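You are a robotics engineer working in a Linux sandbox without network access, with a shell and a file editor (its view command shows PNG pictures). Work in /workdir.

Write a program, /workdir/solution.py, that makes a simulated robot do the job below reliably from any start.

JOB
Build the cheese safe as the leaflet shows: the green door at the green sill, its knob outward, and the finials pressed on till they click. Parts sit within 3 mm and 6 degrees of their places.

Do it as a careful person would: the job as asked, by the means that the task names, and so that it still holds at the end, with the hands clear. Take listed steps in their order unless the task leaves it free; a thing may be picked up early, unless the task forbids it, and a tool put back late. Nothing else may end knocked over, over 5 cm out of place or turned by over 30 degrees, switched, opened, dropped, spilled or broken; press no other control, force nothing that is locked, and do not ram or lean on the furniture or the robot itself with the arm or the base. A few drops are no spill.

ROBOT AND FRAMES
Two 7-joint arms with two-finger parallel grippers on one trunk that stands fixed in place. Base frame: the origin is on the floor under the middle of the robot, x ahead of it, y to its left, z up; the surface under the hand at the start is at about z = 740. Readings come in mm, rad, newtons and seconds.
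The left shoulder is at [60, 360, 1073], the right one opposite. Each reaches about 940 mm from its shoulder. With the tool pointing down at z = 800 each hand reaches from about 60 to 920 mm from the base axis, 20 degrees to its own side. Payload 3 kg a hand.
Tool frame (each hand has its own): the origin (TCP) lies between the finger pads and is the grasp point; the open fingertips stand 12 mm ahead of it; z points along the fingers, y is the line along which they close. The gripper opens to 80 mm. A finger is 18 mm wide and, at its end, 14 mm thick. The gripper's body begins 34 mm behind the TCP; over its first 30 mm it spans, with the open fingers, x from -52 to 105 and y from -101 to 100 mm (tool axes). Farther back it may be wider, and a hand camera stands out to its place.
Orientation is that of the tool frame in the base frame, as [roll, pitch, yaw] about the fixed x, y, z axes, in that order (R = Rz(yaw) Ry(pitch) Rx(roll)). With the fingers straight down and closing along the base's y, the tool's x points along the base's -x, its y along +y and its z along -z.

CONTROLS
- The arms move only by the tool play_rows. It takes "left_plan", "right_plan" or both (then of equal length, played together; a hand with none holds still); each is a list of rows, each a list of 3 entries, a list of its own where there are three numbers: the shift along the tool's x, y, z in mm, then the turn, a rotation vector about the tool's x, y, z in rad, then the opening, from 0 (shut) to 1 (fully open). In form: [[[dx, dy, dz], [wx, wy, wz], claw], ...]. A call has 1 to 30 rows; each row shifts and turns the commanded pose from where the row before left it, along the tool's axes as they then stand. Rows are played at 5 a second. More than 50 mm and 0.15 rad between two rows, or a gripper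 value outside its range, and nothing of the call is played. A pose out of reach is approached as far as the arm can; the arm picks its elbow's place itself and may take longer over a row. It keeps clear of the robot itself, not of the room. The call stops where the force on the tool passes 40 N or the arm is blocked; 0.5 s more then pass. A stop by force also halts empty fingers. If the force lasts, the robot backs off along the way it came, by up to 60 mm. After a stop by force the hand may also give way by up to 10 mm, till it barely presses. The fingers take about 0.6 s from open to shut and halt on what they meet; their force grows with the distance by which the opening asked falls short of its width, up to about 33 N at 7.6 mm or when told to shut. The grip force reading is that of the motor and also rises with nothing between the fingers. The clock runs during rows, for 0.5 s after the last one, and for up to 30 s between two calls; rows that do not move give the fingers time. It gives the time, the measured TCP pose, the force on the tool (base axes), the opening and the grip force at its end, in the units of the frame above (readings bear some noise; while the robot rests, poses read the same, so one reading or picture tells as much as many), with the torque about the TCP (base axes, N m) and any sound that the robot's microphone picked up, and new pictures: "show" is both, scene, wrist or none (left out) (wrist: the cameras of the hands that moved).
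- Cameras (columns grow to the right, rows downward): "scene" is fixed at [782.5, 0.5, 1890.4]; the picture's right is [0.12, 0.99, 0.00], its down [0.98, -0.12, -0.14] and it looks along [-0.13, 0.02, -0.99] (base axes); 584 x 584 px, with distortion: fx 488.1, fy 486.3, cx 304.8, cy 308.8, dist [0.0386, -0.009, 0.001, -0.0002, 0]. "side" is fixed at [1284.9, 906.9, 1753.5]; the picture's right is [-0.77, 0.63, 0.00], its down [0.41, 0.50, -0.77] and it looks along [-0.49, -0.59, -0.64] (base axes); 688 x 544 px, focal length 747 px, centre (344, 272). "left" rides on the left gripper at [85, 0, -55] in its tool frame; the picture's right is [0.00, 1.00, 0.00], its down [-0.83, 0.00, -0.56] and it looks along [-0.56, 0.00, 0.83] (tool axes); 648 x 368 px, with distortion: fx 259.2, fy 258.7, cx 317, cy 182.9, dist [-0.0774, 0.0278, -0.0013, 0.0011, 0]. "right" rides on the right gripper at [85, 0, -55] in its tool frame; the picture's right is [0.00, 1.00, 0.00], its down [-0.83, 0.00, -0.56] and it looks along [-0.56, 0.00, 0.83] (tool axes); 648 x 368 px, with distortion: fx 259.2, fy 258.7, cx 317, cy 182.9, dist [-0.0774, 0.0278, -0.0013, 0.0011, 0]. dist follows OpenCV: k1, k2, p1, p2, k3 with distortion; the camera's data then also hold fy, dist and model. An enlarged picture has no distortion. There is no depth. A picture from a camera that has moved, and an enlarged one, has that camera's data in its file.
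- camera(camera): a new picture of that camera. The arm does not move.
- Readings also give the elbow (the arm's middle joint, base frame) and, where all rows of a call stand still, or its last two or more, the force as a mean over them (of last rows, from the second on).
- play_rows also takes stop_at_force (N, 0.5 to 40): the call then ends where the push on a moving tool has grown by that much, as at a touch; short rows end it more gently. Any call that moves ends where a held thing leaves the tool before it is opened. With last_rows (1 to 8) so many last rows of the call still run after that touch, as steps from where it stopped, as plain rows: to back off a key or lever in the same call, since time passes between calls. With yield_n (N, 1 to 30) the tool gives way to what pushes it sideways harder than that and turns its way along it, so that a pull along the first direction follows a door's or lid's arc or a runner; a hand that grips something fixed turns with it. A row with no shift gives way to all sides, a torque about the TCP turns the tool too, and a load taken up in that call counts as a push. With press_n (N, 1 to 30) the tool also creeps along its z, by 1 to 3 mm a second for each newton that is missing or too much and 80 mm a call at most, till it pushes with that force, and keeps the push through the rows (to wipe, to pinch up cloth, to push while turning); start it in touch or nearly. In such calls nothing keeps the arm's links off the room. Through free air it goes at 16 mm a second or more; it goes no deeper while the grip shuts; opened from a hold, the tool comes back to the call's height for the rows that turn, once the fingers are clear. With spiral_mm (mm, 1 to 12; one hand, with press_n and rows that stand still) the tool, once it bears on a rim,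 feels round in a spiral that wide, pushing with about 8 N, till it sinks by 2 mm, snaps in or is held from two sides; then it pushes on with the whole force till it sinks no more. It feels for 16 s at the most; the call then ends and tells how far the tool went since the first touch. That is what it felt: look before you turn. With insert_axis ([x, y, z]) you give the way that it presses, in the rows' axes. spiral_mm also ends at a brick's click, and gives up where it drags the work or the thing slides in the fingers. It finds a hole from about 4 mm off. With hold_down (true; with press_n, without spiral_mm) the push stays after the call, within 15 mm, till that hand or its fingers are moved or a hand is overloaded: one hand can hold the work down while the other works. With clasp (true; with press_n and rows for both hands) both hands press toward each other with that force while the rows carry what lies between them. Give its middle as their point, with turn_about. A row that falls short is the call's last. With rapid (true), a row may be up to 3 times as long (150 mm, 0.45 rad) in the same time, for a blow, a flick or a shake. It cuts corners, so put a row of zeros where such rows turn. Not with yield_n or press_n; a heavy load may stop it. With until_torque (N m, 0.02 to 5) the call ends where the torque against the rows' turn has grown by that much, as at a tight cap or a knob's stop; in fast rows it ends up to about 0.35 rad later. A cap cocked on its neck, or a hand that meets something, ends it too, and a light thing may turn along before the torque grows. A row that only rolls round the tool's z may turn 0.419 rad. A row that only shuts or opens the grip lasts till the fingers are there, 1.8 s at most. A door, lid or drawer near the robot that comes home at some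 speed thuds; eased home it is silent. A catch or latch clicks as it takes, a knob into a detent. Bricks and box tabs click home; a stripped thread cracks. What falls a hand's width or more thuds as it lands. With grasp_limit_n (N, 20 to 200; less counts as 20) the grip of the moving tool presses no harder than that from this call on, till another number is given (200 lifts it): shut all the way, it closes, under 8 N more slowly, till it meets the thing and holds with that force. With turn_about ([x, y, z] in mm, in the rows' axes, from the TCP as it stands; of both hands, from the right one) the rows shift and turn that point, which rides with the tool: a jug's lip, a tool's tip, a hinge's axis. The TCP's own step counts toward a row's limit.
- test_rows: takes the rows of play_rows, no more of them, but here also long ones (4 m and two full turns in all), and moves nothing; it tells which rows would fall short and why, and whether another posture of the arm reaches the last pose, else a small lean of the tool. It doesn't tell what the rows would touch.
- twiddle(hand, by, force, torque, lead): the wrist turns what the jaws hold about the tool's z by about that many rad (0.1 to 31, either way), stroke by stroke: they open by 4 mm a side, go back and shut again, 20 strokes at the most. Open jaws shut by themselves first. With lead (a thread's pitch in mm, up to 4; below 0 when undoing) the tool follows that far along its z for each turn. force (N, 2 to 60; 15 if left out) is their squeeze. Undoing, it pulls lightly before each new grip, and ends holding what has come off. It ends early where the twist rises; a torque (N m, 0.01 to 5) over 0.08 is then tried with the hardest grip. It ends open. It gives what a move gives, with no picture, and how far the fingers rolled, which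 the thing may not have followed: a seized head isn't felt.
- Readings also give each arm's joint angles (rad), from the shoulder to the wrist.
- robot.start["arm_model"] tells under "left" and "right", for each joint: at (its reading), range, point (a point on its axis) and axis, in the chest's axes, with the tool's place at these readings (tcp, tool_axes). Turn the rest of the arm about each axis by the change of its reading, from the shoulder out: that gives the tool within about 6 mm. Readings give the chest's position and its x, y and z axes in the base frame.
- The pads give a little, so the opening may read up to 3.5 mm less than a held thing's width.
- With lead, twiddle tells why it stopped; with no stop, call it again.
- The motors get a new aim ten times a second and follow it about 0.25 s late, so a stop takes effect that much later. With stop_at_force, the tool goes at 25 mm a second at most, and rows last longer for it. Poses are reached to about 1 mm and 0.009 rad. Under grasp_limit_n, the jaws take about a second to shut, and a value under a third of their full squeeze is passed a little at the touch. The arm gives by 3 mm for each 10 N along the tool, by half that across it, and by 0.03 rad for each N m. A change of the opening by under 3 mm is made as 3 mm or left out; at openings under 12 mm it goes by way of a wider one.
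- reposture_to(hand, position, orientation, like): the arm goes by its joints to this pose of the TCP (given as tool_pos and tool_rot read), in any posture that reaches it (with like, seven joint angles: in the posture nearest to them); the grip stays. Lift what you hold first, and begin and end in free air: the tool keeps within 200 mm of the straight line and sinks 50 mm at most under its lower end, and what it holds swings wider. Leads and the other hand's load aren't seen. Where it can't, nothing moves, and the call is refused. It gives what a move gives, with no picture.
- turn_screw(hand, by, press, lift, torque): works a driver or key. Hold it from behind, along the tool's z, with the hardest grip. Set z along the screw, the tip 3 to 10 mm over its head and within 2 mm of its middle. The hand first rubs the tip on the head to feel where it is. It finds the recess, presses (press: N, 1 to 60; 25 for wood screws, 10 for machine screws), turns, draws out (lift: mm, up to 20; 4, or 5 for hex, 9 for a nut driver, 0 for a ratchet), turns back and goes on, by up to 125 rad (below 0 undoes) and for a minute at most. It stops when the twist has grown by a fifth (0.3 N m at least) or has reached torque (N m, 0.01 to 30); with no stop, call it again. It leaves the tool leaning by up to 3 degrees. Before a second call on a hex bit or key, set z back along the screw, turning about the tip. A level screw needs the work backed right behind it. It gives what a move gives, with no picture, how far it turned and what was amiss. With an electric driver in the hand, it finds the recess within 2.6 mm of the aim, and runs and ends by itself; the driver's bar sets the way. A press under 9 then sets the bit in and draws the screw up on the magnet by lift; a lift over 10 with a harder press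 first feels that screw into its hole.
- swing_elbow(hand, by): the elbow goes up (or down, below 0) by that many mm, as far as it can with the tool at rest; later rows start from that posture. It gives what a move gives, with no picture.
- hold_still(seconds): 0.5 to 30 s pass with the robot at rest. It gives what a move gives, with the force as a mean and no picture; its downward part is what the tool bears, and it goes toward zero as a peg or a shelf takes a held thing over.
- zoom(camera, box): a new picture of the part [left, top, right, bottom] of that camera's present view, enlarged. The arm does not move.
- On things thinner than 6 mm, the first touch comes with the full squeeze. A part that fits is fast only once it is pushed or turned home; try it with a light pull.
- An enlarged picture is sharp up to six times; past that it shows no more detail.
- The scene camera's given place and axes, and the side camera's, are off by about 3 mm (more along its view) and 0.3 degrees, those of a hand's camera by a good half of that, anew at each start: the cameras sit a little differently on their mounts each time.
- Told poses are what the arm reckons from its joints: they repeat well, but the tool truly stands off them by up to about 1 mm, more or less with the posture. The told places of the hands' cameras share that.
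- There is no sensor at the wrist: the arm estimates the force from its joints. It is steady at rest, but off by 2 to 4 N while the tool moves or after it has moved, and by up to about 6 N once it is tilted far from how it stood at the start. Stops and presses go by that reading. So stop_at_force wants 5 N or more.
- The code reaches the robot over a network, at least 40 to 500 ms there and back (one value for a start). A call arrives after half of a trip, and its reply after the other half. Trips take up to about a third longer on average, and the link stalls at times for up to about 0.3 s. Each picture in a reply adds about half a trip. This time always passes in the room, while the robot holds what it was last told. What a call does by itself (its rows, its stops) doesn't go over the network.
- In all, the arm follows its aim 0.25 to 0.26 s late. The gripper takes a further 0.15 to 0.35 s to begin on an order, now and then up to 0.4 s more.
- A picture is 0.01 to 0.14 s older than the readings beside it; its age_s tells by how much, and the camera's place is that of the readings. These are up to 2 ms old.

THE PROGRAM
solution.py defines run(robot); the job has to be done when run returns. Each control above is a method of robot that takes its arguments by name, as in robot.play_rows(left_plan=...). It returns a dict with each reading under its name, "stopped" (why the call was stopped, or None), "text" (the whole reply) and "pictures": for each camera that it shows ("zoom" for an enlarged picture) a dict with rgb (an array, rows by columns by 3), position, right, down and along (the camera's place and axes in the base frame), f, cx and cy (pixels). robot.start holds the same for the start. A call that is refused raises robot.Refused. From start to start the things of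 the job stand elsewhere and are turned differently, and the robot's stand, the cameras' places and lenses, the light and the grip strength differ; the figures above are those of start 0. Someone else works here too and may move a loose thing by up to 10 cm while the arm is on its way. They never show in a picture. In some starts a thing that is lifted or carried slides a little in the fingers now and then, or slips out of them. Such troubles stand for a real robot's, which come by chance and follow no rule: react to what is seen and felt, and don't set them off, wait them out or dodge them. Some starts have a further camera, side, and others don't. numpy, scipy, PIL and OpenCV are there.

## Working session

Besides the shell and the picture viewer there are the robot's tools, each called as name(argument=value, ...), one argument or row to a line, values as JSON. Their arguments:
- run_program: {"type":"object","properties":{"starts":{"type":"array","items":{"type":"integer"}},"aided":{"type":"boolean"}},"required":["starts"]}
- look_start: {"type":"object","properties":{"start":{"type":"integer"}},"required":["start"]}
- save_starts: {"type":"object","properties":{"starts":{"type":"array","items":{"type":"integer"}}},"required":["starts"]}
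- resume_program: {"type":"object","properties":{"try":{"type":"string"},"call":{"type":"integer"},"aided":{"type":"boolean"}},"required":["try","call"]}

Start 0 reads:
time: 0.0
left_tool_pos: [476.1, 218.8, 1086.7]
left_tool_rot: [3.141, 0.0, -3.141]
left_force: [0.0, 0.0, 0.0]
left_torque: [0.0, 0.0, 0.0]
left_width: 80.1
left_grasp_force: 0.0
left_joint angles: [0.173, -0.342, 0.143, 2.389, 0.054, 1.091, 0.283]
left_elbow: [28.7, 352.8, 1397.9]
right_tool_pos: [528.5, -151.4, 1047.1]
right_tool_rot: [3.141, 0.0, -3.141]
right_force: [0.0, 0.0, 0.0]
right_torque: [0.0, 0.0, 0.0]
right_width: 80.1
right_grasp_force: 0.1
right_joint angles: [0.332, -0.077, 0.086, 2.224, 0.009, 0.995, 0.414]
right_elbow: [112.4, -335.1, 1393.9]
chest position: [0.0, -0.1, 1073.1]
chest axes: [[1.0, 0.0, 0.0], [0.0, 1.0, 0.0], [0.0, 0.0, 1.0]]
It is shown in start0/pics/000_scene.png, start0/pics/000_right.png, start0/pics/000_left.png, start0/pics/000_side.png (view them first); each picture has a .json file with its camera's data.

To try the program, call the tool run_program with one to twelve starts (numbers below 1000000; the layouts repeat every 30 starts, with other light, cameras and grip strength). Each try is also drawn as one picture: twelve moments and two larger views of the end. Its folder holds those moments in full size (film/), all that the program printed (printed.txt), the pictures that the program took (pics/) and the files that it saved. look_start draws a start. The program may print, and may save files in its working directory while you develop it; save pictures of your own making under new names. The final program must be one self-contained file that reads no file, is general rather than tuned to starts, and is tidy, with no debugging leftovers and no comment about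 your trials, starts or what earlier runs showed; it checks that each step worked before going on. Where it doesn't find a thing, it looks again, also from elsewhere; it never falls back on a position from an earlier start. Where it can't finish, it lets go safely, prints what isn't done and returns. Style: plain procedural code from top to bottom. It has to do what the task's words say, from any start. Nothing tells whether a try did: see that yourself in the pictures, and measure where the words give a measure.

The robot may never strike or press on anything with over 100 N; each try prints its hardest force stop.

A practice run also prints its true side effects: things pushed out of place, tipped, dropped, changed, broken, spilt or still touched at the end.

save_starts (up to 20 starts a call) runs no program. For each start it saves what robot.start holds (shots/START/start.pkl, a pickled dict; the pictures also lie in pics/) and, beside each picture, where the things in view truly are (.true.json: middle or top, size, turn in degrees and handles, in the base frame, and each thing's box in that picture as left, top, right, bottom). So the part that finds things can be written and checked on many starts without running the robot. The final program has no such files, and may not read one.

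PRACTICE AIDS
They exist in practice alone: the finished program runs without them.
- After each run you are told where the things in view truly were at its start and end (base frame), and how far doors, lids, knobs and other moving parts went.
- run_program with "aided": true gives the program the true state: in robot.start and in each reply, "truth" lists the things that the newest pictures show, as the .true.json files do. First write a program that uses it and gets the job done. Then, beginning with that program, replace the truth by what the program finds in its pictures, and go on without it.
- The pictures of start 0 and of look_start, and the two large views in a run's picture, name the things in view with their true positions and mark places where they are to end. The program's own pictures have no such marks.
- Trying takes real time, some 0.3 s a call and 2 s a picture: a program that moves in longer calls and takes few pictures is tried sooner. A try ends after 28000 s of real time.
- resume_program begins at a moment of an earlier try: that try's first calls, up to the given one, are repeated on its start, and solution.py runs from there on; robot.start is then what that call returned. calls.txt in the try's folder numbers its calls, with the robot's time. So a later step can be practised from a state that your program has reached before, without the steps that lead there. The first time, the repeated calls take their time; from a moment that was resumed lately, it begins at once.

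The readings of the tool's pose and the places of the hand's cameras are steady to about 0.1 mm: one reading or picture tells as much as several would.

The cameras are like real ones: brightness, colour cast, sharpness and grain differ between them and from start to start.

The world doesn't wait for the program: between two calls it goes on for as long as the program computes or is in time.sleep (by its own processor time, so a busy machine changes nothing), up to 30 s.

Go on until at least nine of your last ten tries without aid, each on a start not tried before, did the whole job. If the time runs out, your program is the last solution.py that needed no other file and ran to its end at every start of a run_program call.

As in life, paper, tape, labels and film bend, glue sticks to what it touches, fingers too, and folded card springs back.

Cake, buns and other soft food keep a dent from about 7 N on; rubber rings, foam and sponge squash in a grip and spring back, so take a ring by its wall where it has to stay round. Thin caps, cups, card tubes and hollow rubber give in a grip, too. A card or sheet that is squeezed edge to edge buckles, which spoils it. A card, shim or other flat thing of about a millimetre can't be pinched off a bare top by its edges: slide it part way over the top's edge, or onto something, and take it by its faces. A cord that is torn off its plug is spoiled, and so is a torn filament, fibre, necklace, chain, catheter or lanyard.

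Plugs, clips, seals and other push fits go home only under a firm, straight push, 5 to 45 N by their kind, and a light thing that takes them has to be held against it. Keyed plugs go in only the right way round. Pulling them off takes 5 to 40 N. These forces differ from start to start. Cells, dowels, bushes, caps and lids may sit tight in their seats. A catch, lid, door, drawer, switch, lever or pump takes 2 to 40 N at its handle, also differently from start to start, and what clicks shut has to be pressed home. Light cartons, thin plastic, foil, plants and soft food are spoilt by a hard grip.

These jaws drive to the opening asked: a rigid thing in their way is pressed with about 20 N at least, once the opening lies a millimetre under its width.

```bash
cd /workdir; ls -laR . | head -60; cat start0/pics/*.json; nproc; python3 -V
```

```text
.:
total 16
drwxr-xr-x  4 agent agent 4096 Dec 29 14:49 .
drwxr-xr-x 22 root  root  4096 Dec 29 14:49 ..
drwxr-xr-x  2 agent agent 4096 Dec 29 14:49 pics
drwxr-xr-x  3 agent agent 4096 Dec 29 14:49 start0

./pics:
total 8
drwxr-xr-x 2 agent agent 4096 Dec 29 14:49 .
drwxr-xr-x 4 agent agent 4096 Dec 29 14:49 ..

./start0:
total 12
drwxr-xr-x 3 agent agent 4096 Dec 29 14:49 .
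drwxr-xr-x 4 agent agent 4096 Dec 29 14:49 ..
drwxr-xr-x 2 agent agent 4096 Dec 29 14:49 pics

./start0/pics:
total 1832
drwxr-xr-x 2 agent agent   4096 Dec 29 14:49 .
drwxr-xr-x 3 agent agent   4096 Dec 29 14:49 ..
-rw-r--r-- 1 agent agent    273 Jan  1  1970 000_left.json
-rw-r--r-- 1 agent agent 355666 Jan  1  1970 000_left.png
-rw-r--r-- 1 agent agent    270 Jan  1  1970 000_right.json
-rw-r--r-- 1 agent agent 348975 Jan  1  1970 000_right.png
-rw-r--r-- 1 agent agent    270 Jan  1  1970 000_scene.json
-rw-r--r-- 1 agent agent 524135 Jan  1  1970 000_scene.png
-rw-r--r-- 1 agent agent    197 Jan  1  1970 000_side.json
-rw-r--r-- 1 agent agent 616217 Jan  1  1970 000_side.png
{"position": [391.6, 219.3, 1142.3], "right": [-0.0004, 1.0, -0.0007], "down": [0.8277, 0.0007, 0.5612], "along": [0.5612, -0.0004, -0.8277], "f": 259.2, "cx": 317.0, "cy": 182.9, "fy": 258.7, "dist": [-0.0774, 0.0278, -0.0013, 0.0011, 0], "model": "radial", "age_s": 0.02}{"position": [442.6, -152.0, 1101.6], "right": [0.0, 1.0, -0.0009], "down": [0.8275, 0.0005, 0.5616], "along": [0.5616, -0.0008, -0.8275], "f": 259.2, "cx": 317.0, "cy": 182.9, "fy": 258.7, "dist": [-0.0774, 0.0278, -0.0013, 0.0011, 0], "model": "radial", "age_s": 0.03}{"position": [782.5, 0.5, 1890.4], "right": [0.1163, 0.9932, 0.0], "down": [0.9841, -0.1152, -0.1355], "along": [-0.1346, 0.0158, -0.9908], "f": 488.1, "cx": 304.8, "cy": 308.8, "fy": 486.3, "dist": [0.0386, -0.009, 0.001, -0.0002, 0], "model": "radial", "age_s": 0.127}{"position": [1284.9, 906.9, 1753.5], "right": [-0.7731, 0.6343, 0.0], "down": [0.4072, 0.4963, -0.7668], "along": [-0.4864, -0.5928, -0.6419], "f": 747.3, "cx": 344.0, "cy": 272.0, "age_s": 0.092}2
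Python 3.13.15
```

View /workdir/start0/pics/000_scene.png

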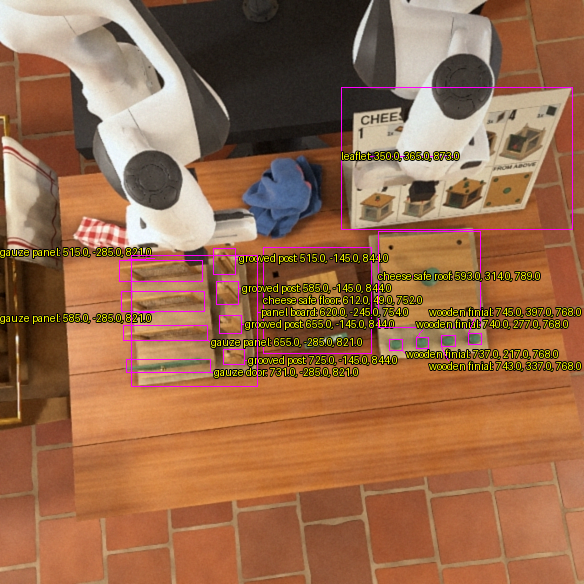

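View /workdir/start0/pics/000_right.png

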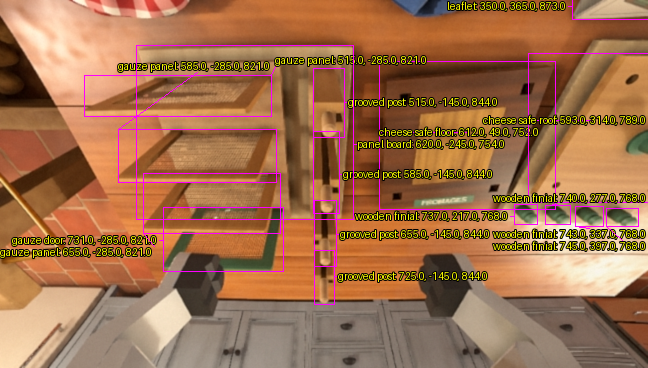

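View /workdir/start0/pics/000_left.png

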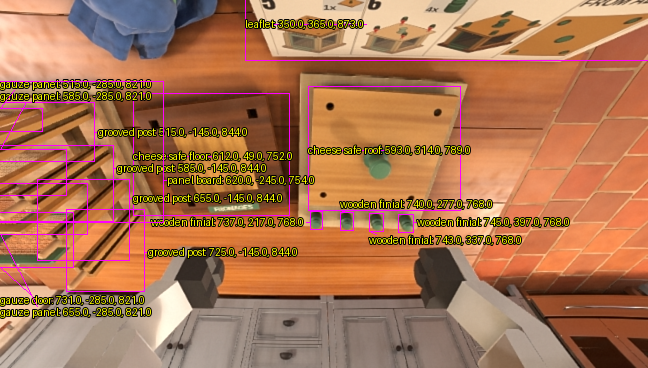

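View /workdir/start0/pics/000_side.png

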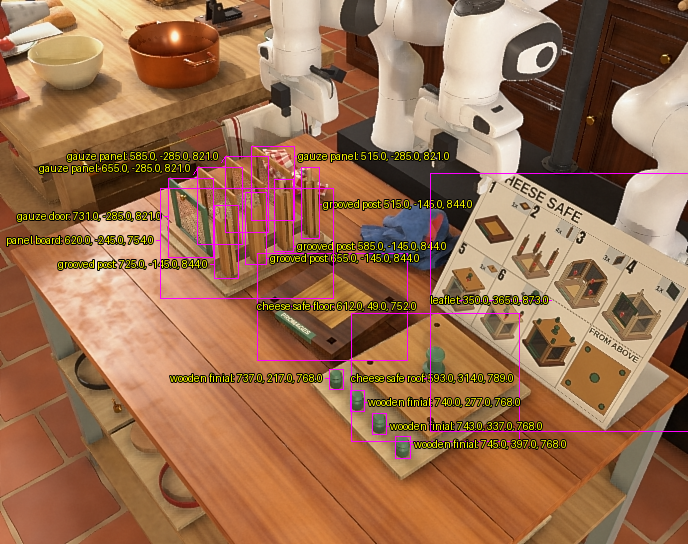

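save_starts(
  starts=[0,1,2,3,4,5,6,7,8,9,10,11,12,13,14,15,16,17,18,19],
)

```text
shots/0: start.pkl, pics/000_scene.true.json, pics/000_right.true.json, pics/000_left.true.json, pics/000_side.true.json
shots/1: start.pkl, pics/000_scene.true.json, pics/000_right.true.json, pics/000_left.true.json, pics/000_side.true.json
shots/2: start.pkl, pics/000_scene.true.json, pics/000_right.true.json, pics/000_left.true.json, pics/000_side.true.json
shots/3: start.pkl, pics/000_scene.true.json, pics/000_right.true.json, pics/000_left.true.json, pics/000_side.true.json
shots/4: start.pkl, pics/000_scene.true.json, pics/000_right.true.json, pics/000_left.true.json, pics/000_side.true.json
shots/5: start.pkl, pics/000_scene.true.json, pics/000_right.true.json, pics/000_left.true.json, pics/000_side.true.json
shots/6: start.pkl, pics/000_scene.true.json, pics/000_right.true.json, pics/000_left.true.json, pics/000_side.true.json
shots/7: start.pkl, pics/000_scene.true.json, pics/000_right.true.json, pics/000_left.true.json, pics/000_side.true.json
shots/8: start.pkl, pics/000_scene.true.json, pics/000_right.true.json, pics/000_left.true.json, pics/000_side.true.json
shots/9: start.pkl, pics/000_scene.true.json, pics/000_right.true.json, pics/000_left.true.json, pics/000_side.true.json
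shots/10: start.pkl, pics/000_scene.true.json, pics/000_right.true.json, pics/000_left.true.json, pics/000_side.true.json
shots/11: start.pkl, pics/000_scene.true.json, pics/000_right.true.json, pics/000_left.true.json, pics/000_side.true.json
shots/12: start.pkl, pics/000_scene.true.json, pics/000_right.true.json, pics/000_left.true.json, pics/000_side.true.json
shots/13: start.pkl, pics/000_scene.true.json, pics/000_right.true.json, pics/000_left.true.json, pics/000_side.true.json
shots/14: start.pkl, pics/000_scene.true.json, pics/000_right.true.json, pics/000_left.true.json, pics/000_side.true.json
shots/15: start.pkl, pics/000_scene.true.json, pics/000_right.true.json, pics/000_left.true.json, pics/000_side.true.json
shots/16: start.pkl, pics/000_scene.true.json, pics/000_right.true.json, pics/000_left.true.json, pics/000_side.true.json
shots/17: start.pkl, pics/000_scene.true.json, pics/000_right.true.json, pics/000_left.true.json, pics/000_side.true.json
shots/18: start.pkl, pics/000_scene.true.json, pics/000_right.true.json, pics/000_left.true.json, pics/000_side.true.json
shots/19: start.pkl, pics/000_scene.true.json, pics/000_right.true.json, pics/000_left.true.json, pics/000_side.true.json
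```

save_starts(
  starts=[20,21,22,23,24,25,26,27,28,29],
)

```text
shots/20: start.pkl, pics/000_scene.true.json, pics/000_right.true.json, pics/000_left.true.json, pics/000_side.true.json
shots/21: start.pkl, pics/000_scene.true.json, pics/000_right.true.json, pics/000_left.true.json, pics/000_side.true.json
shots/22: start.pkl, pics/000_scene.true.json, pics/000_right.true.json, pics/000_left.true.json, pics/000_side.true.json
shots/23: start.pkl, pics/000_scene.true.json, pics/000_right.true.json, pics/000_left.true.json, pics/000_side.true.json
shots/24: start.pkl, pics/000_scene.true.json, pics/000_right.true.json, pics/000_left.true.json, pics/000_side.true.json
shots/25: start.pkl, pics/000_scene.true.json, pics/000_right.true.json, pics/000_left.true.json, pics/000_side.true.json
shots/26: start.pkl, pics/000_scene.true.json, pics/000_right.true.json, pics/000_left.true.json, pics/000_side.true.json
shots/27: start.pkl, pics/000_scene.true.json, pics/000_right.true.json, pics/000_left.true.json, pics/000_side.true.json
shots/28: start.pkl, pics/000_scene.true.json, pics/000_right.true.json, pics/000_left.true.json, pics/000_side.true.json
shots/29: start.pkl, pics/000_scene.true.json, pics/000_right.true.json, pics/000_left.true.json, pics/000_side.true.json
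```

```bash
cd /workdir; ls -R shots/0; cat shots/0/pics/000_scene.true.json; echo; python3 -c "
import pickle
s=pickle.load(open('shots/0/start.pkl','rb'))
for k,v in s.items():
    if k=='pictures':
        for c,p in v.items(): print(c,{a:(b if a!='rgb' else b.shape) for a,b in p.items()})
    else: print(k,v)
"
```

```text
shots/0:
pics
start.pkl

shots/0/pics:
000_left.json
000_left.png
000_left.true.json
000_right.json
000_right.png
000_right.true.json
000_scene.json
000_scene.png
000_scene.true.json
000_side.json
000_side.png
000_side.true.json
{"time_s": 0.0, "things": [{"name": "cheese safe floor", "centre": [612.0, 49.0, 752.0], "size": [210.0, 210.0, 24.0], "yaw": 96.0, "tilt": 0, "foot_top_z": [740.0, 764.0], "box": [263, 247, 371, 353]}, {"name": "grooved post", "centre": [725.0, -145.0, 844.0], "size": [24.0, 24.0, 180.0], "yaw": 90.0, "tilt": 0, "foot_top_z": [754.0, 934.0], "box": [223, 349, 244, 364]}, {"name": "grooved post", "centre": [655.0, -145.0, 844.0], "size": [24.0, 24.0, 180.0], "yaw": 180.0, "tilt": 0, "foot_top_z": [754.0, 934.0], "box": [219, 315, 241, 333]}, {"name": "grooved post", "centre": [585.0, -145.0, 844.0], "size": [24.0, 24.0, 180.0], "yaw": 90.0, "tilt": 0, "foot_top_z": [754.0, 934.0], "box": [216, 281, 238, 304]}, {"name": "grooved post", "centre": [515.0, -145.0, 844.0], "size": [24.0, 24.0, 180.0], "yaw": 0.0, "tilt": 0, "foot_top_z": [754.0, 934.0], "box": [213, 248, 235, 274]}, {"name": "gauze door", "centre": [731.0, -285.0, 821.0], "size": [146.0, 17.0, 138.0], "yaw": 90.0, "tilt": 0, "foot_top_z": [752.0, 890.0], "box": [126, 359, 210, 372]}, {"name": "gauze panel", "centre": [655.0, -285.0, 821.0], "size": [146.0, 6.0, 138.0], "yaw": 90.0, "tilt": 0, "foot_top_z": [752.0, 890.0], "box": [123, 325, 207, 340]}, {"name":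 "gauze panel", "centre": [585.0, -285.0, 821.0], "size": [146.0, 6.0, 138.0], "yaw": 90.0, "tilt": 0, "foot_top_z": [752.0, 890.0], "box": [121, 291, 204, 311]}, {"name": "gauze panel", "centre": [515.0, -285.0, 821.0], "size": [146.0, 6.0, 138.0], "yaw": 90.0, "tilt": 0, "foot_top_z": [752.0, 890.0], "box": [119, 260, 202, 281]}, {"name": "cheese safe roof", "centre": [593.0, 314.0, 789.0], "size": [210.0, 210.0, 55.0], "yaw": 87.0, "tilt": 0, "foot_top_z": [762.0, 817.0], "box": [378, 231, 480, 327]}, {"name": "wooden finial", "centre": [737.0, 217.0, 768.0], "size": [24.0, 24.0, 33.0], "yaw": 87.0, "tilt": 0, "foot_top_z": [752.0, 785.0], "box": [389, 339, 402, 350]}, {"name": "wooden finial", "centre": [740.0, 277.0, 768.0], "size": [24.0, 24.0, 33.0], "yaw": 87.0, "tilt": 0, "foot_top_z": [752.0, 785.0], "box": [416, 337, 428, 348]}, {"name": "wooden finial", "centre": [743.0, 337.0, 768.0], "size": [24.0, 24.0, 33.0], "yaw": 87.0, "tilt": 0, "foot_top_z": [752.0, 785.0], "box": [441, 335, 455, 346]}, {"name": "wooden finial", "centre": [745.0, 397.0, 768.0], "size": [24.0, 24.0, 33.0], "yaw": 87.0, "tilt": 0, "foot_top_z": [752.0, 785.0], "box": [468, 333, 481, 344]}, {"name": "panel board", "centre": [620.0, -245.0, 754.0], "size": [270.0, 280.0, 28.0], "yaw": 90.0, "tilt": 0, "foot_top_z": [740.0, 768.0], "box": [131, 255, 257, 386]}, {"name": "leaflet", "centre": [350.0, 365.0, 873.0], "size": [420.0, 193.0, 265.0], "yaw": 90.0, "tilt": 0, "foot_top_z": [740.0, 1005.0], "box": [341, 87, 572, 229]}]}
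stopped None
text time: 0.0
left_tool_pos: [476.1, 218.8, 1086.7]
left_tool_rot: [3.141, 0.0, -3.141]
left_force: [0.0, 0.0, 0.0]
left_torque: [0.0, 0.0, 0.0]
left_width: 80.1
left_grasp_force: 0.0
left_joint angles: [0.173, -0.342, 0.143, 2.389, 0.054, 1.091, 0.283]
left_elbow: [28.7, 352.8, 1397.9]
right_tool_pos: [528.5, -151.4, 1047.1]
right_tool_rot: [3.141, 0.0, -3.141]
right_force: [0.0, 0.0, 0.0]
right_torque: [0.0, 0.0, 0.0]
right_width: 80.1
right_grasp_force: 0.1
right_joint angles: [0.332, -0.077, 0.086, 2.224, 0.009, 0.995, 0.414]
right_elbow: [112.4, -335.1, 1393.9]
chest position: [0.0, -0.1, 1073.1]
chest axes: [[1.0, 0.0, 0.0], [0.0, 1.0, 0.0], [0.0, 0.0, 1.0]]
time 0.0
left_tool_pos [476.1, 218.8, 1086.7]
left_tool_rot [3.141, 0.0, -3.141]
left_force [0.0, 0.0, 0.0]
left_torque [0.0, 0.0, 0.0]
left_width 80.1
left_grasp_force 0.0
left_joint angles [0.173, -0.342, 0.143, 2.389, 0.054, 1.091, 0.283]
left_elbow [28.7, 352.8, 1397.9]
right_tool_pos [528.5, -151.4, 1047.1]
right_tool_rot [3.141, 0.0, -3.141]
right_force [0.0, 0.0, 0.0]
right_torque [0.0, 0.0, 0.0]
right_width 80.1
right_grasp_force 0.1
right_joint angles [0.332, -0.077, 0.086, 2.224, 0.009, 0.995, 0.414]
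right_elbow [112.4, -335.1, 1393.9]
chest position [0.0, -0.1, 1073.1]
chest axes [[1.0, 0.0, 0.0], [0.0, 1.0, 0.0], [0.0, 0.0, 1.0]]
scene {'position': array([7.8250e+02, 5.0000e-01, 1.8904e+03]), 'right': array([0.1163, 0.9932, 0.    ]), 'down': array([ 0.9841, -0.1152, -0.1355]), 'along': array([-0.1346,  0.0158, -0.9908]), 'f': 488.1, 'cx': 304.8, 'cy': 308.8, 'fy': 486.3, 'dist': array([ 0.0386, -0.009 ,  0.001 , -0.0002,  0.    ]), 'model': 'radial', 'age_s': 0.127, 'rgb': (584, 584, 3)}
right {'position': array([ 442.6, -152. , 1101.6]), 'right': array([ 0.e+00,  1.e+00, -9.e-04]), 'down': array([8.275e-01, 5.000e-04, 5.616e-01]), 'along': array([ 5.616e-01, -8.000e-04, -8.275e-01]), 'f': 259.2, 'cx': 317.0, 'cy': 182.9, 'fy': 258.7, 'dist': array([-0.0774,  0.0278, -0.0013,  0.0011,  0.    ]), 'model': 'radial', 'age_s': 0.03, 'rgb': (368, 648, 3)}
left {'position': array([ 391.6,  219.3, 1142.3]), 'right': array([-4.e-04,  1.e+00, -7.e-04]), 'down': array([8.277e-01, 7.000e-04, 5.612e-01]), 'along': array([ 5.612e-01, -4.000e-04, -8.277e-01]), 'f': 259.2, 'cx': 317.0, 'cy': 182.9, 'fy': 258.7, 'dist': array([-0.0774,  0.0278, -0.0013,  0.0011,  0.    ]), 'model': 'radial', 'age_s': 0.02, 'rgb': (368, 648, 3)}
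side {'position': array([1284.9,  906.9, 1753.5]), 'right': array([-0.7731,  0.6343,  0.    ]), 'down': array([ 0.4072,  0.4963, -0.7668]), 'along': array([-0.4864, -0.5928, -0.6419]), 'f': 747.3, 'cx': 344.0, 'cy': 272.0, 'age_s': 0.092, 'rgb': (544, 688, 3)}
arm_model {'left': {'at': [0.17366, -0.34191, 0.14242, 2.3897, 0.05376, 1.0917, 0.28327], 'range': [[-2.86234, 2.86234], [-1.72788, 1.72788], [-2.86234, 2.86234], [0.10472, 3.03687], [-2.86234, 2.86234], [-0.57596, 3.12414], [-3.64774, 2.07694]], 'point': [[60.0, 360.0, 0.0], [60.0, 360.0, 0.0], [-44.3, 378.3, 297.7], [29.4, 353.5, 325.1], [391.8, 243.5, 220.9], [391.8, 243.5, 220.9], [476.2, 218.9, 113.9]], 'axis': [[0.0, 0.0, -1.0], [0.1727, 0.985, 0.0], [0.3302, -0.0579, -0.9421], [0.3027, 0.9519, 0.0476], [-0.8518, 0.2478, 0.4616], [0.2793, 0.9602, -0.0001], [0.0006, -0.0001, 1.0]], 'slides': [False, False, False, False, False, False, False], 'tcp': [476.2, 218.9, 13.9], 'tool_axes': [[-1.0, -0.0003, 0.0006], [-0.0003, 1.0, 0.0001], [-0.0006, 0.0001, -1.0]]}, 'right': {'at': [0.33109, -0.07714, 0.08604, 2.22425, 0.00785, 0.99449, 0.41277], 'range': [[-2.86234, 2.86234], [-1.72788, 1.72788], [-2.86234, 2.86234], [0.10472, 3.03687], [-2.86234, 2.86234], [-0.57596, 3.12414], [-3.64774, 2.07694]], 'point': [[60.0, -360.0, 0.0], [60.0, -360.0, 0.0], [37.0, -367.9, 315.1], [112.1, -334.6, 321.4], [448.0, -186.9, 181.2], [448.0, -186.9, 181.2], [528.6, -151.6, 74.2]], 'axis': [[0.0, 0.0, 1.0], [-0.3251, 0.9457, 0.0], [-0.0729, -0.0251, 0.997], [-0.4048, 0.9144, -0.0066], [0.768, 0.3361, -0.5452], [-0.4009, 0.9161, 0.0], [-0.0003, -0.0001, -1.0]], 'slides': [False, False, False, False, False, False, False], 'tcp': [528.6, -151.6, -25.8], 'tool_axes': [[-1.0, 0.0003, 0.0003], [0.0003, 1.0, -0.0001], [-0.0003, -0.0001, -1.0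]]}}
```

```bash
cd /workdir; cat > dump.py <<'E'
import json,pickle,glob
for i in range(30):
    s=pickle.load(open(f'shots/{i}/start.pkl','rb'))
    th={}
    t=json.load(open(f'shots/{i}/pics/000_scene.true.json'))['things']
    print('==',i,list(s['pictures']),s['left_tool_pos'],s['right_tool_pos'],s['chest position'],s['pictures']['scene']['position'],s['pictures']['scene']['rgb'].shape,s['pictures']['scene']['f'])
    print('   '+'; '.join(f"{x['name'].split()[-1]} {x['centre']} {x['yaw']}" for x in t))
    print('   ',{x['name']:x['size'] for x in t})
E
python3 dump.py
```

```text
== 0 ['scene', 'right', 'left', 'side'] [476.1, 218.8, 1086.7] [528.5, -151.4, 1047.1] [0.0, -0.1, 1073.1] [7.8250e+02 5.0000e-01 1.8904e+03] (584, 584, 3) 488.1
   floor [612.0, 49.0, 752.0] 96.0; post [725.0, -145.0, 844.0] 90.0; post [655.0, -145.0, 844.0] 180.0; post [585.0, -145.0, 844.0] 90.0; post [515.0, -145.0, 844.0] 0.0; door [731.0, -285.0, 821.0] 90.0; panel [655.0, -285.0, 821.0] 90.0; panel [585.0, -285.0, 821.0] 90.0; panel [515.0, -285.0, 821.0] 90.0; roof [593.0, 314.0, 789.0] 87.0; finial [737.0, 217.0, 768.0] 87.0; finial [740.0, 277.0, 768.0] 87.0; finial [743.0, 337.0, 768.0] 87.0; finial [745.0, 397.0, 768.0] 87.0; board [620.0, -245.0, 754.0] 90.0; leaflet [350.0, 365.0, 873.0] 90.0
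    {'cheese safe floor': [210.0, 210.0, 24.0], 'grooved post': [24.0, 24.0, 180.0], 'gauze door': [146.0, 17.0, 138.0], 'gauze panel': [146.0, 6.0, 138.0], 'cheese safe roof': [210.0, 210.0, 55.0], 'wooden finial': [24.0, 24.0, 33.0], 'panel board': [270.0, 280.0, 28.0], 'leaflet': [420.0, 193.0, 265.0]}
== 1 ['scene', 'right', 'left', 'side'] [541.4, 148.7, 1070.5] [512.8, -360.4, 1070.9] [-0.2, 0.1, 1073.1] [ 866.  -187.9 1881.3] (584, 584, 3) 530.9
   floor [650.0, -121.0, 752.0] 96.0; post [775.0, -295.0, 844.0] 90.0; post [705.0, -295.0, 844.0] 180.0; post [635.0, -295.0, 844.0] 90.0; post [565.0, -295.0, 844.0] 0.0; door [781.0, -435.0, 821.0] 90.0; panel [705.0, -435.0, 821.0] 90.0; panel [635.0, -435.0, 821.0] 90.0; panel [565.0, -435.0, 821.0] 90.0; roof [642.0, 141.0, 789.0] 92.0; finial [793.0, 56.0, 768.0] 92.0; finial [791.0, 116.0, 768.0] 92.0; finial [789.0, 176.0, 768.0] 92.0; finial [787.0, 236.0, 768.0] 92.0; leaflet [396.0, 208.0, 873.0] 91.0; board [672.0, 142.0, 751.0] 92.0
    {'cheese safe floor': [210.0, 210.0, 24.0], 'grooved post': [24.0, 24.0, 180.0], 'gauze door': [146.0, 17.0, 138.0], 'gauze panel': [146.0, 6.0, 138.0], 'cheese safe roof': [210.0, 210.0, 55.0], 'wooden finial': [24.0, 24.0, 33.0], 'leaflet': [420.0, 193.0, 265.0], 'roof board': [250.0, 300.0, 22.0]}
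== 2 ['scene', 'right', 'left', 'side'] [515.8, 234.8, 1002.9] [382.9, -627.4, 1018.2] [-0.1, 0.0, 1073.1] [ 946.   732.6 1665.6] (584, 584, 3) 581.6
   floor [754.0, 20.0, 752.0] -90.0; post [775.0, -145.0, 844.0] 90.0; post [705.0, -145.0, 844.0] 180.0; post [635.0, -145.0, 844.0] 90.0; post [565.0, -145.0, 844.0] 0.0; door [781.0, -285.0, 821.0] 90.0; panel [705.0, -285.0, 821.0] 90.0; panel [635.0, -285.0, 821.0] 90.0; panel [565.0, -285.0, 821.0] 90.0; roof [640.0, 305.0, 789.0] 90.0; finial [776.0, 201.0, 764.0] -42.0; finial [788.0, 275.0, 768.0] 90.0; finial [788.0, 335.0, 768.0] 90.0; finial [788.0, 395.0, 768.0] 90.0; leaflet [398.0, 369.0, 873.0] 89.0; pan [470.0, -860.0, 905.0] 90.0
    {'cheese safe floor': [210.0, 210.0, 24.0], 'grooved post': [24.0, 24.0, 180.0], 'gauze door': [146.0, 17.0, 138.0], 'gauze panel': [146.0, 6.0, 138.0], 'cheese safe roof': [210.0, 210.0, 55.0], 'wooden finial': [24.0, 24.0, 33.0], 'leaflet': [420.0, 193.0, 265.0], 'copper jam pan': [324.0, 234.0, 90.0]}
== 3 ['scene', 'right', 'left', 'side'] [591.4, 297.8, 1059.0] [643.9, -159.1, 1098.6] [0.0, 0.0, 1073.2] [ 977.8  154.9 1854.3] (584, 584, 3) 472.3
   floor [709.0, 44.0, 752.0] -174.0; post [775.0, -145.0, 844.0] 90.0; post [705.0, -145.0, 844.0] 180.0; post [635.0, -145.0, 844.0] 90.0; post [565.0, -145.0, 844.0] 0.0; door [781.0, -285.0, 821.0] 90.0; panel [705.0, -285.0, 821.0] 90.0; panel [635.0, -285.0, 821.0] 90.0; panel [565.0, -285.0, 821.0] 90.0; roof [640.0, 305.0, 789.0] 90.0; finial [779.0, 223.0, 764.0] -50.0; finial [788.0, 275.0, 768.0] 90.0; finial [788.0, 335.0, 768.0] 90.0; finial [784.0, 377.0, 764.0] -160.0; leaflet [406.0, 346.0, 873.0] 90.0; board [670.0, 305.0, 751.0] 90.0
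    {'cheese safe floor': [210.0, 210.0, 24.0], 'grooved post': [24.0, 24.0, 180.0], 'gauze door': [146.0, 17.0, 138.0], 'gauze panel': [146.0, 6.0, 138.0], 'cheese safe roof': [210.0, 210.0, 55.0], 'wooden finial': [24.0, 24.0, 33.0], 'leaflet': [420.0, 193.0, 265.0], 'roof board': [250.0, 300.0, 22.0]}
== 4 ['scene', 'right', 'left', 'side'] [593.1, 137.4, 1022.1] [586.6, -349.7, 1092.2] [0.1, -0.0, 1073.1] [ 925.5 -127.5 1846.1] (584, 584, 3) 556.5
   floor [528.0, -60.0, 752.0] 94.0; post [675.0, -245.0, 844.0] 90.0; post [605.0, -245.0, 844.0] 180.0; post [535.0, -245.0, 844.0] 90.0; post [465.0, -245.0, 844.0] 0.0; door [681.0, -385.0, 821.0] 90.0; panel [605.0, -385.0, 821.0] 90.0; panel [535.0, -385.0, 821.0] 90.0; panel [465.0, -385.0, 821.0] 90.0; roof [540.0, 202.0, 789.0] 91.0; finial [690.0, 116.0, 768.0] 91.0; finial [688.0, 176.0, 768.0] 91.0; finial [687.0, 236.0, 768.0] 91.0; finial [685.0, 296.0, 768.0] 91.0; board [570.0, 203.0, 751.0] 91.0; board [570.0, -345.0, 754.0] 90.0
    {'cheese safe floor': [210.0, 210.0, 24.0], 'grooved post': [24.0, 24.0, 180.0], 'gauze door': [146.0, 17.0, 138.0], 'gauze panel': [146.0, 6.0, 138.0], 'cheese safe roof': [210.0, 210.0, 55.0], 'wooden finial': [24.0, 24.0, 33.0], 'roof board': [250.0, 300.0, 22.0], 'panel board': [270.0, 280.0, 28.0]}
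== 5 ['scene', 'right', 'left', 'side'] [449.2, 282.2, 1061.1] [514.2, -132.1, 1077.0] [0.1, -0.1, 1073.0] [ 969.2   97.3 1846.8] (584, 584, 3) 518.1
   floor [623.0, 27.0, 752.0] 88.0; post [675.0, -145.0, 844.0] 90.0; post [605.0, -145.0, 844.0] 180.0; post [535.0, -145.0, 844.0] 90.0; post [465.0, -145.0, 844.0] 0.0; door [681.0, -285.0, 821.0] 90.0; panel [605.0, -285.0, 821.0] 90.0; panel [535.0, -285.0, 821.0] 90.0; panel [465.0, -285.0, 821.0] 90.0; roof [544.0, 289.0, 789.0] 91.0; finial [694.0, 201.0, 768.0] 91.0; finial [693.0, 261.0, 768.0] 91.0; finial [692.0, 321.0, 768.0] 91.0; finial [689.0, 366.0, 764.0] -81.0; leaflet [302.0, 367.0, 873.0] 92.0; board [574.0, 289.0, 751.0] 91.0
    {'cheese safe floor': [210.0, 210.0, 24.0], 'grooved post': [24.0, 24.0, 180.0], 'gauze door': [146.0, 17.0, 138.0], 'gauze panel': [146.0, 6.0, 138.0], 'cheese safe roof': [210.0, 210.0, 55.0], 'wooden finial': [24.0, 24.0, 33.0], 'leaflet': [420.0, 193.0, 265.0], 'roof board': [250.0, 300.0, 22.0]}
== 6 ['scene', 'right', 'left', 'side'] [482.6, 359.0, 1083.0] [509.3, -85.0, 1043.4] [-0.2, -0.0, 1073.0] [ 779.8  -46.7 1892.6] (584, 584, 3) 513.7
   floor [698.0, 83.0, 752.0] -3.0; post [725.0, -95.0, 844.0] 90.0; post [655.0, -95.0, 844.0] 180.0; post [585.0, -95.0, 844.0] 90.0; post [515.0, -95.0, 844.0] 0.0; door [731.0, -235.0, 821.0] 90.0; panel [655.0, -235.0, 821.0] 90.0; panel [585.0, -235.0, 821.0] 90.0; panel [515.0, -235.0, 821.0] 90.0; roof [589.0, 347.0, 789.0] 93.0; finial [743.0, 219.0, 756.0] -84.0; finial [752.0, 286.0, 764.0] -48.0; finial [735.0, 386.0, 768.0] 93.0; finial [731.0, 446.0, 768.0] 93.0; leaflet [343.0, 420.0, 873.0] 90.0; board [620.0, -195.0, 754.0] 90.0
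    {'cheese safe floor': [210.0, 210.0, 24.0], 'grooved post': [24.0, 24.0, 180.0], 'gauze door': [146.0, 17.0, 138.0], 'gauze panel': [146.0, 6.0, 138.0], 'cheese safe roof': [210.0, 210.0, 55.0], 'wooden finial': [24.0, 24.0, 33.0], 'leaflet': [420.0, 193.0, 265.0], 'panel board': [270.0, 280.0, 28.0]}
== 7 ['scene', 'right', 'left', 'side'] [559.1, 105.2, 1099.4] [314.8, -693.4, 1004.3] [0.0, 0.0, 1073.0] [1146.5 -176.4 2212.4] (584, 584, 3) 653.7Traceback (most recent call last):
  File "/workdir/dump.py", line 7, in <module>
    print('   '+'; '.join(f"{x['name'].split()[-1]} {x['centre']} {x['yaw']}" for x in t))
                ~~~~~~~~~^^^^^^^^^^^^^^^^^^^^^^^^^^^^^^^^^^^^^^^^^^^^^^^^^^^^^^^^^^^^^^^^
  File "/workdir/dump.py", line 7, in <genexpr>
    print('   '+'; '.join(f"{x['name'].split()[-1]} {x['centre']} {x['yaw']}" for x in t))
                                                                   ~^^^^^^^
KeyError: 'yaw'
```

```bash
cd /workdir; python3 -c "
from PIL import Image
import pickle
ims=[Image.fromarray(pickle.load(open(f'shots/{i}/start.pkl','rb'))['pictures']['scene']['rgb']) for i in range(30)]
for k in range(2):
    W=Image.new('RGB',(5*400,3*400))
    for j in range(15): W.paste(ims[k*15+j].resize((400,400)),(j%5*400,j//5*400))
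    W.save(f'pics/sc{k}.png')
s=pickle.load(open('shots/0/start.pkl','rb'))
Image.fromarray(s['pictures']['side']['rgb']).crop((140,120,688,500)).resize((1644,1140),Image.LANCZOS).save('pics/a.png')
"
```

```text
(no output)
```

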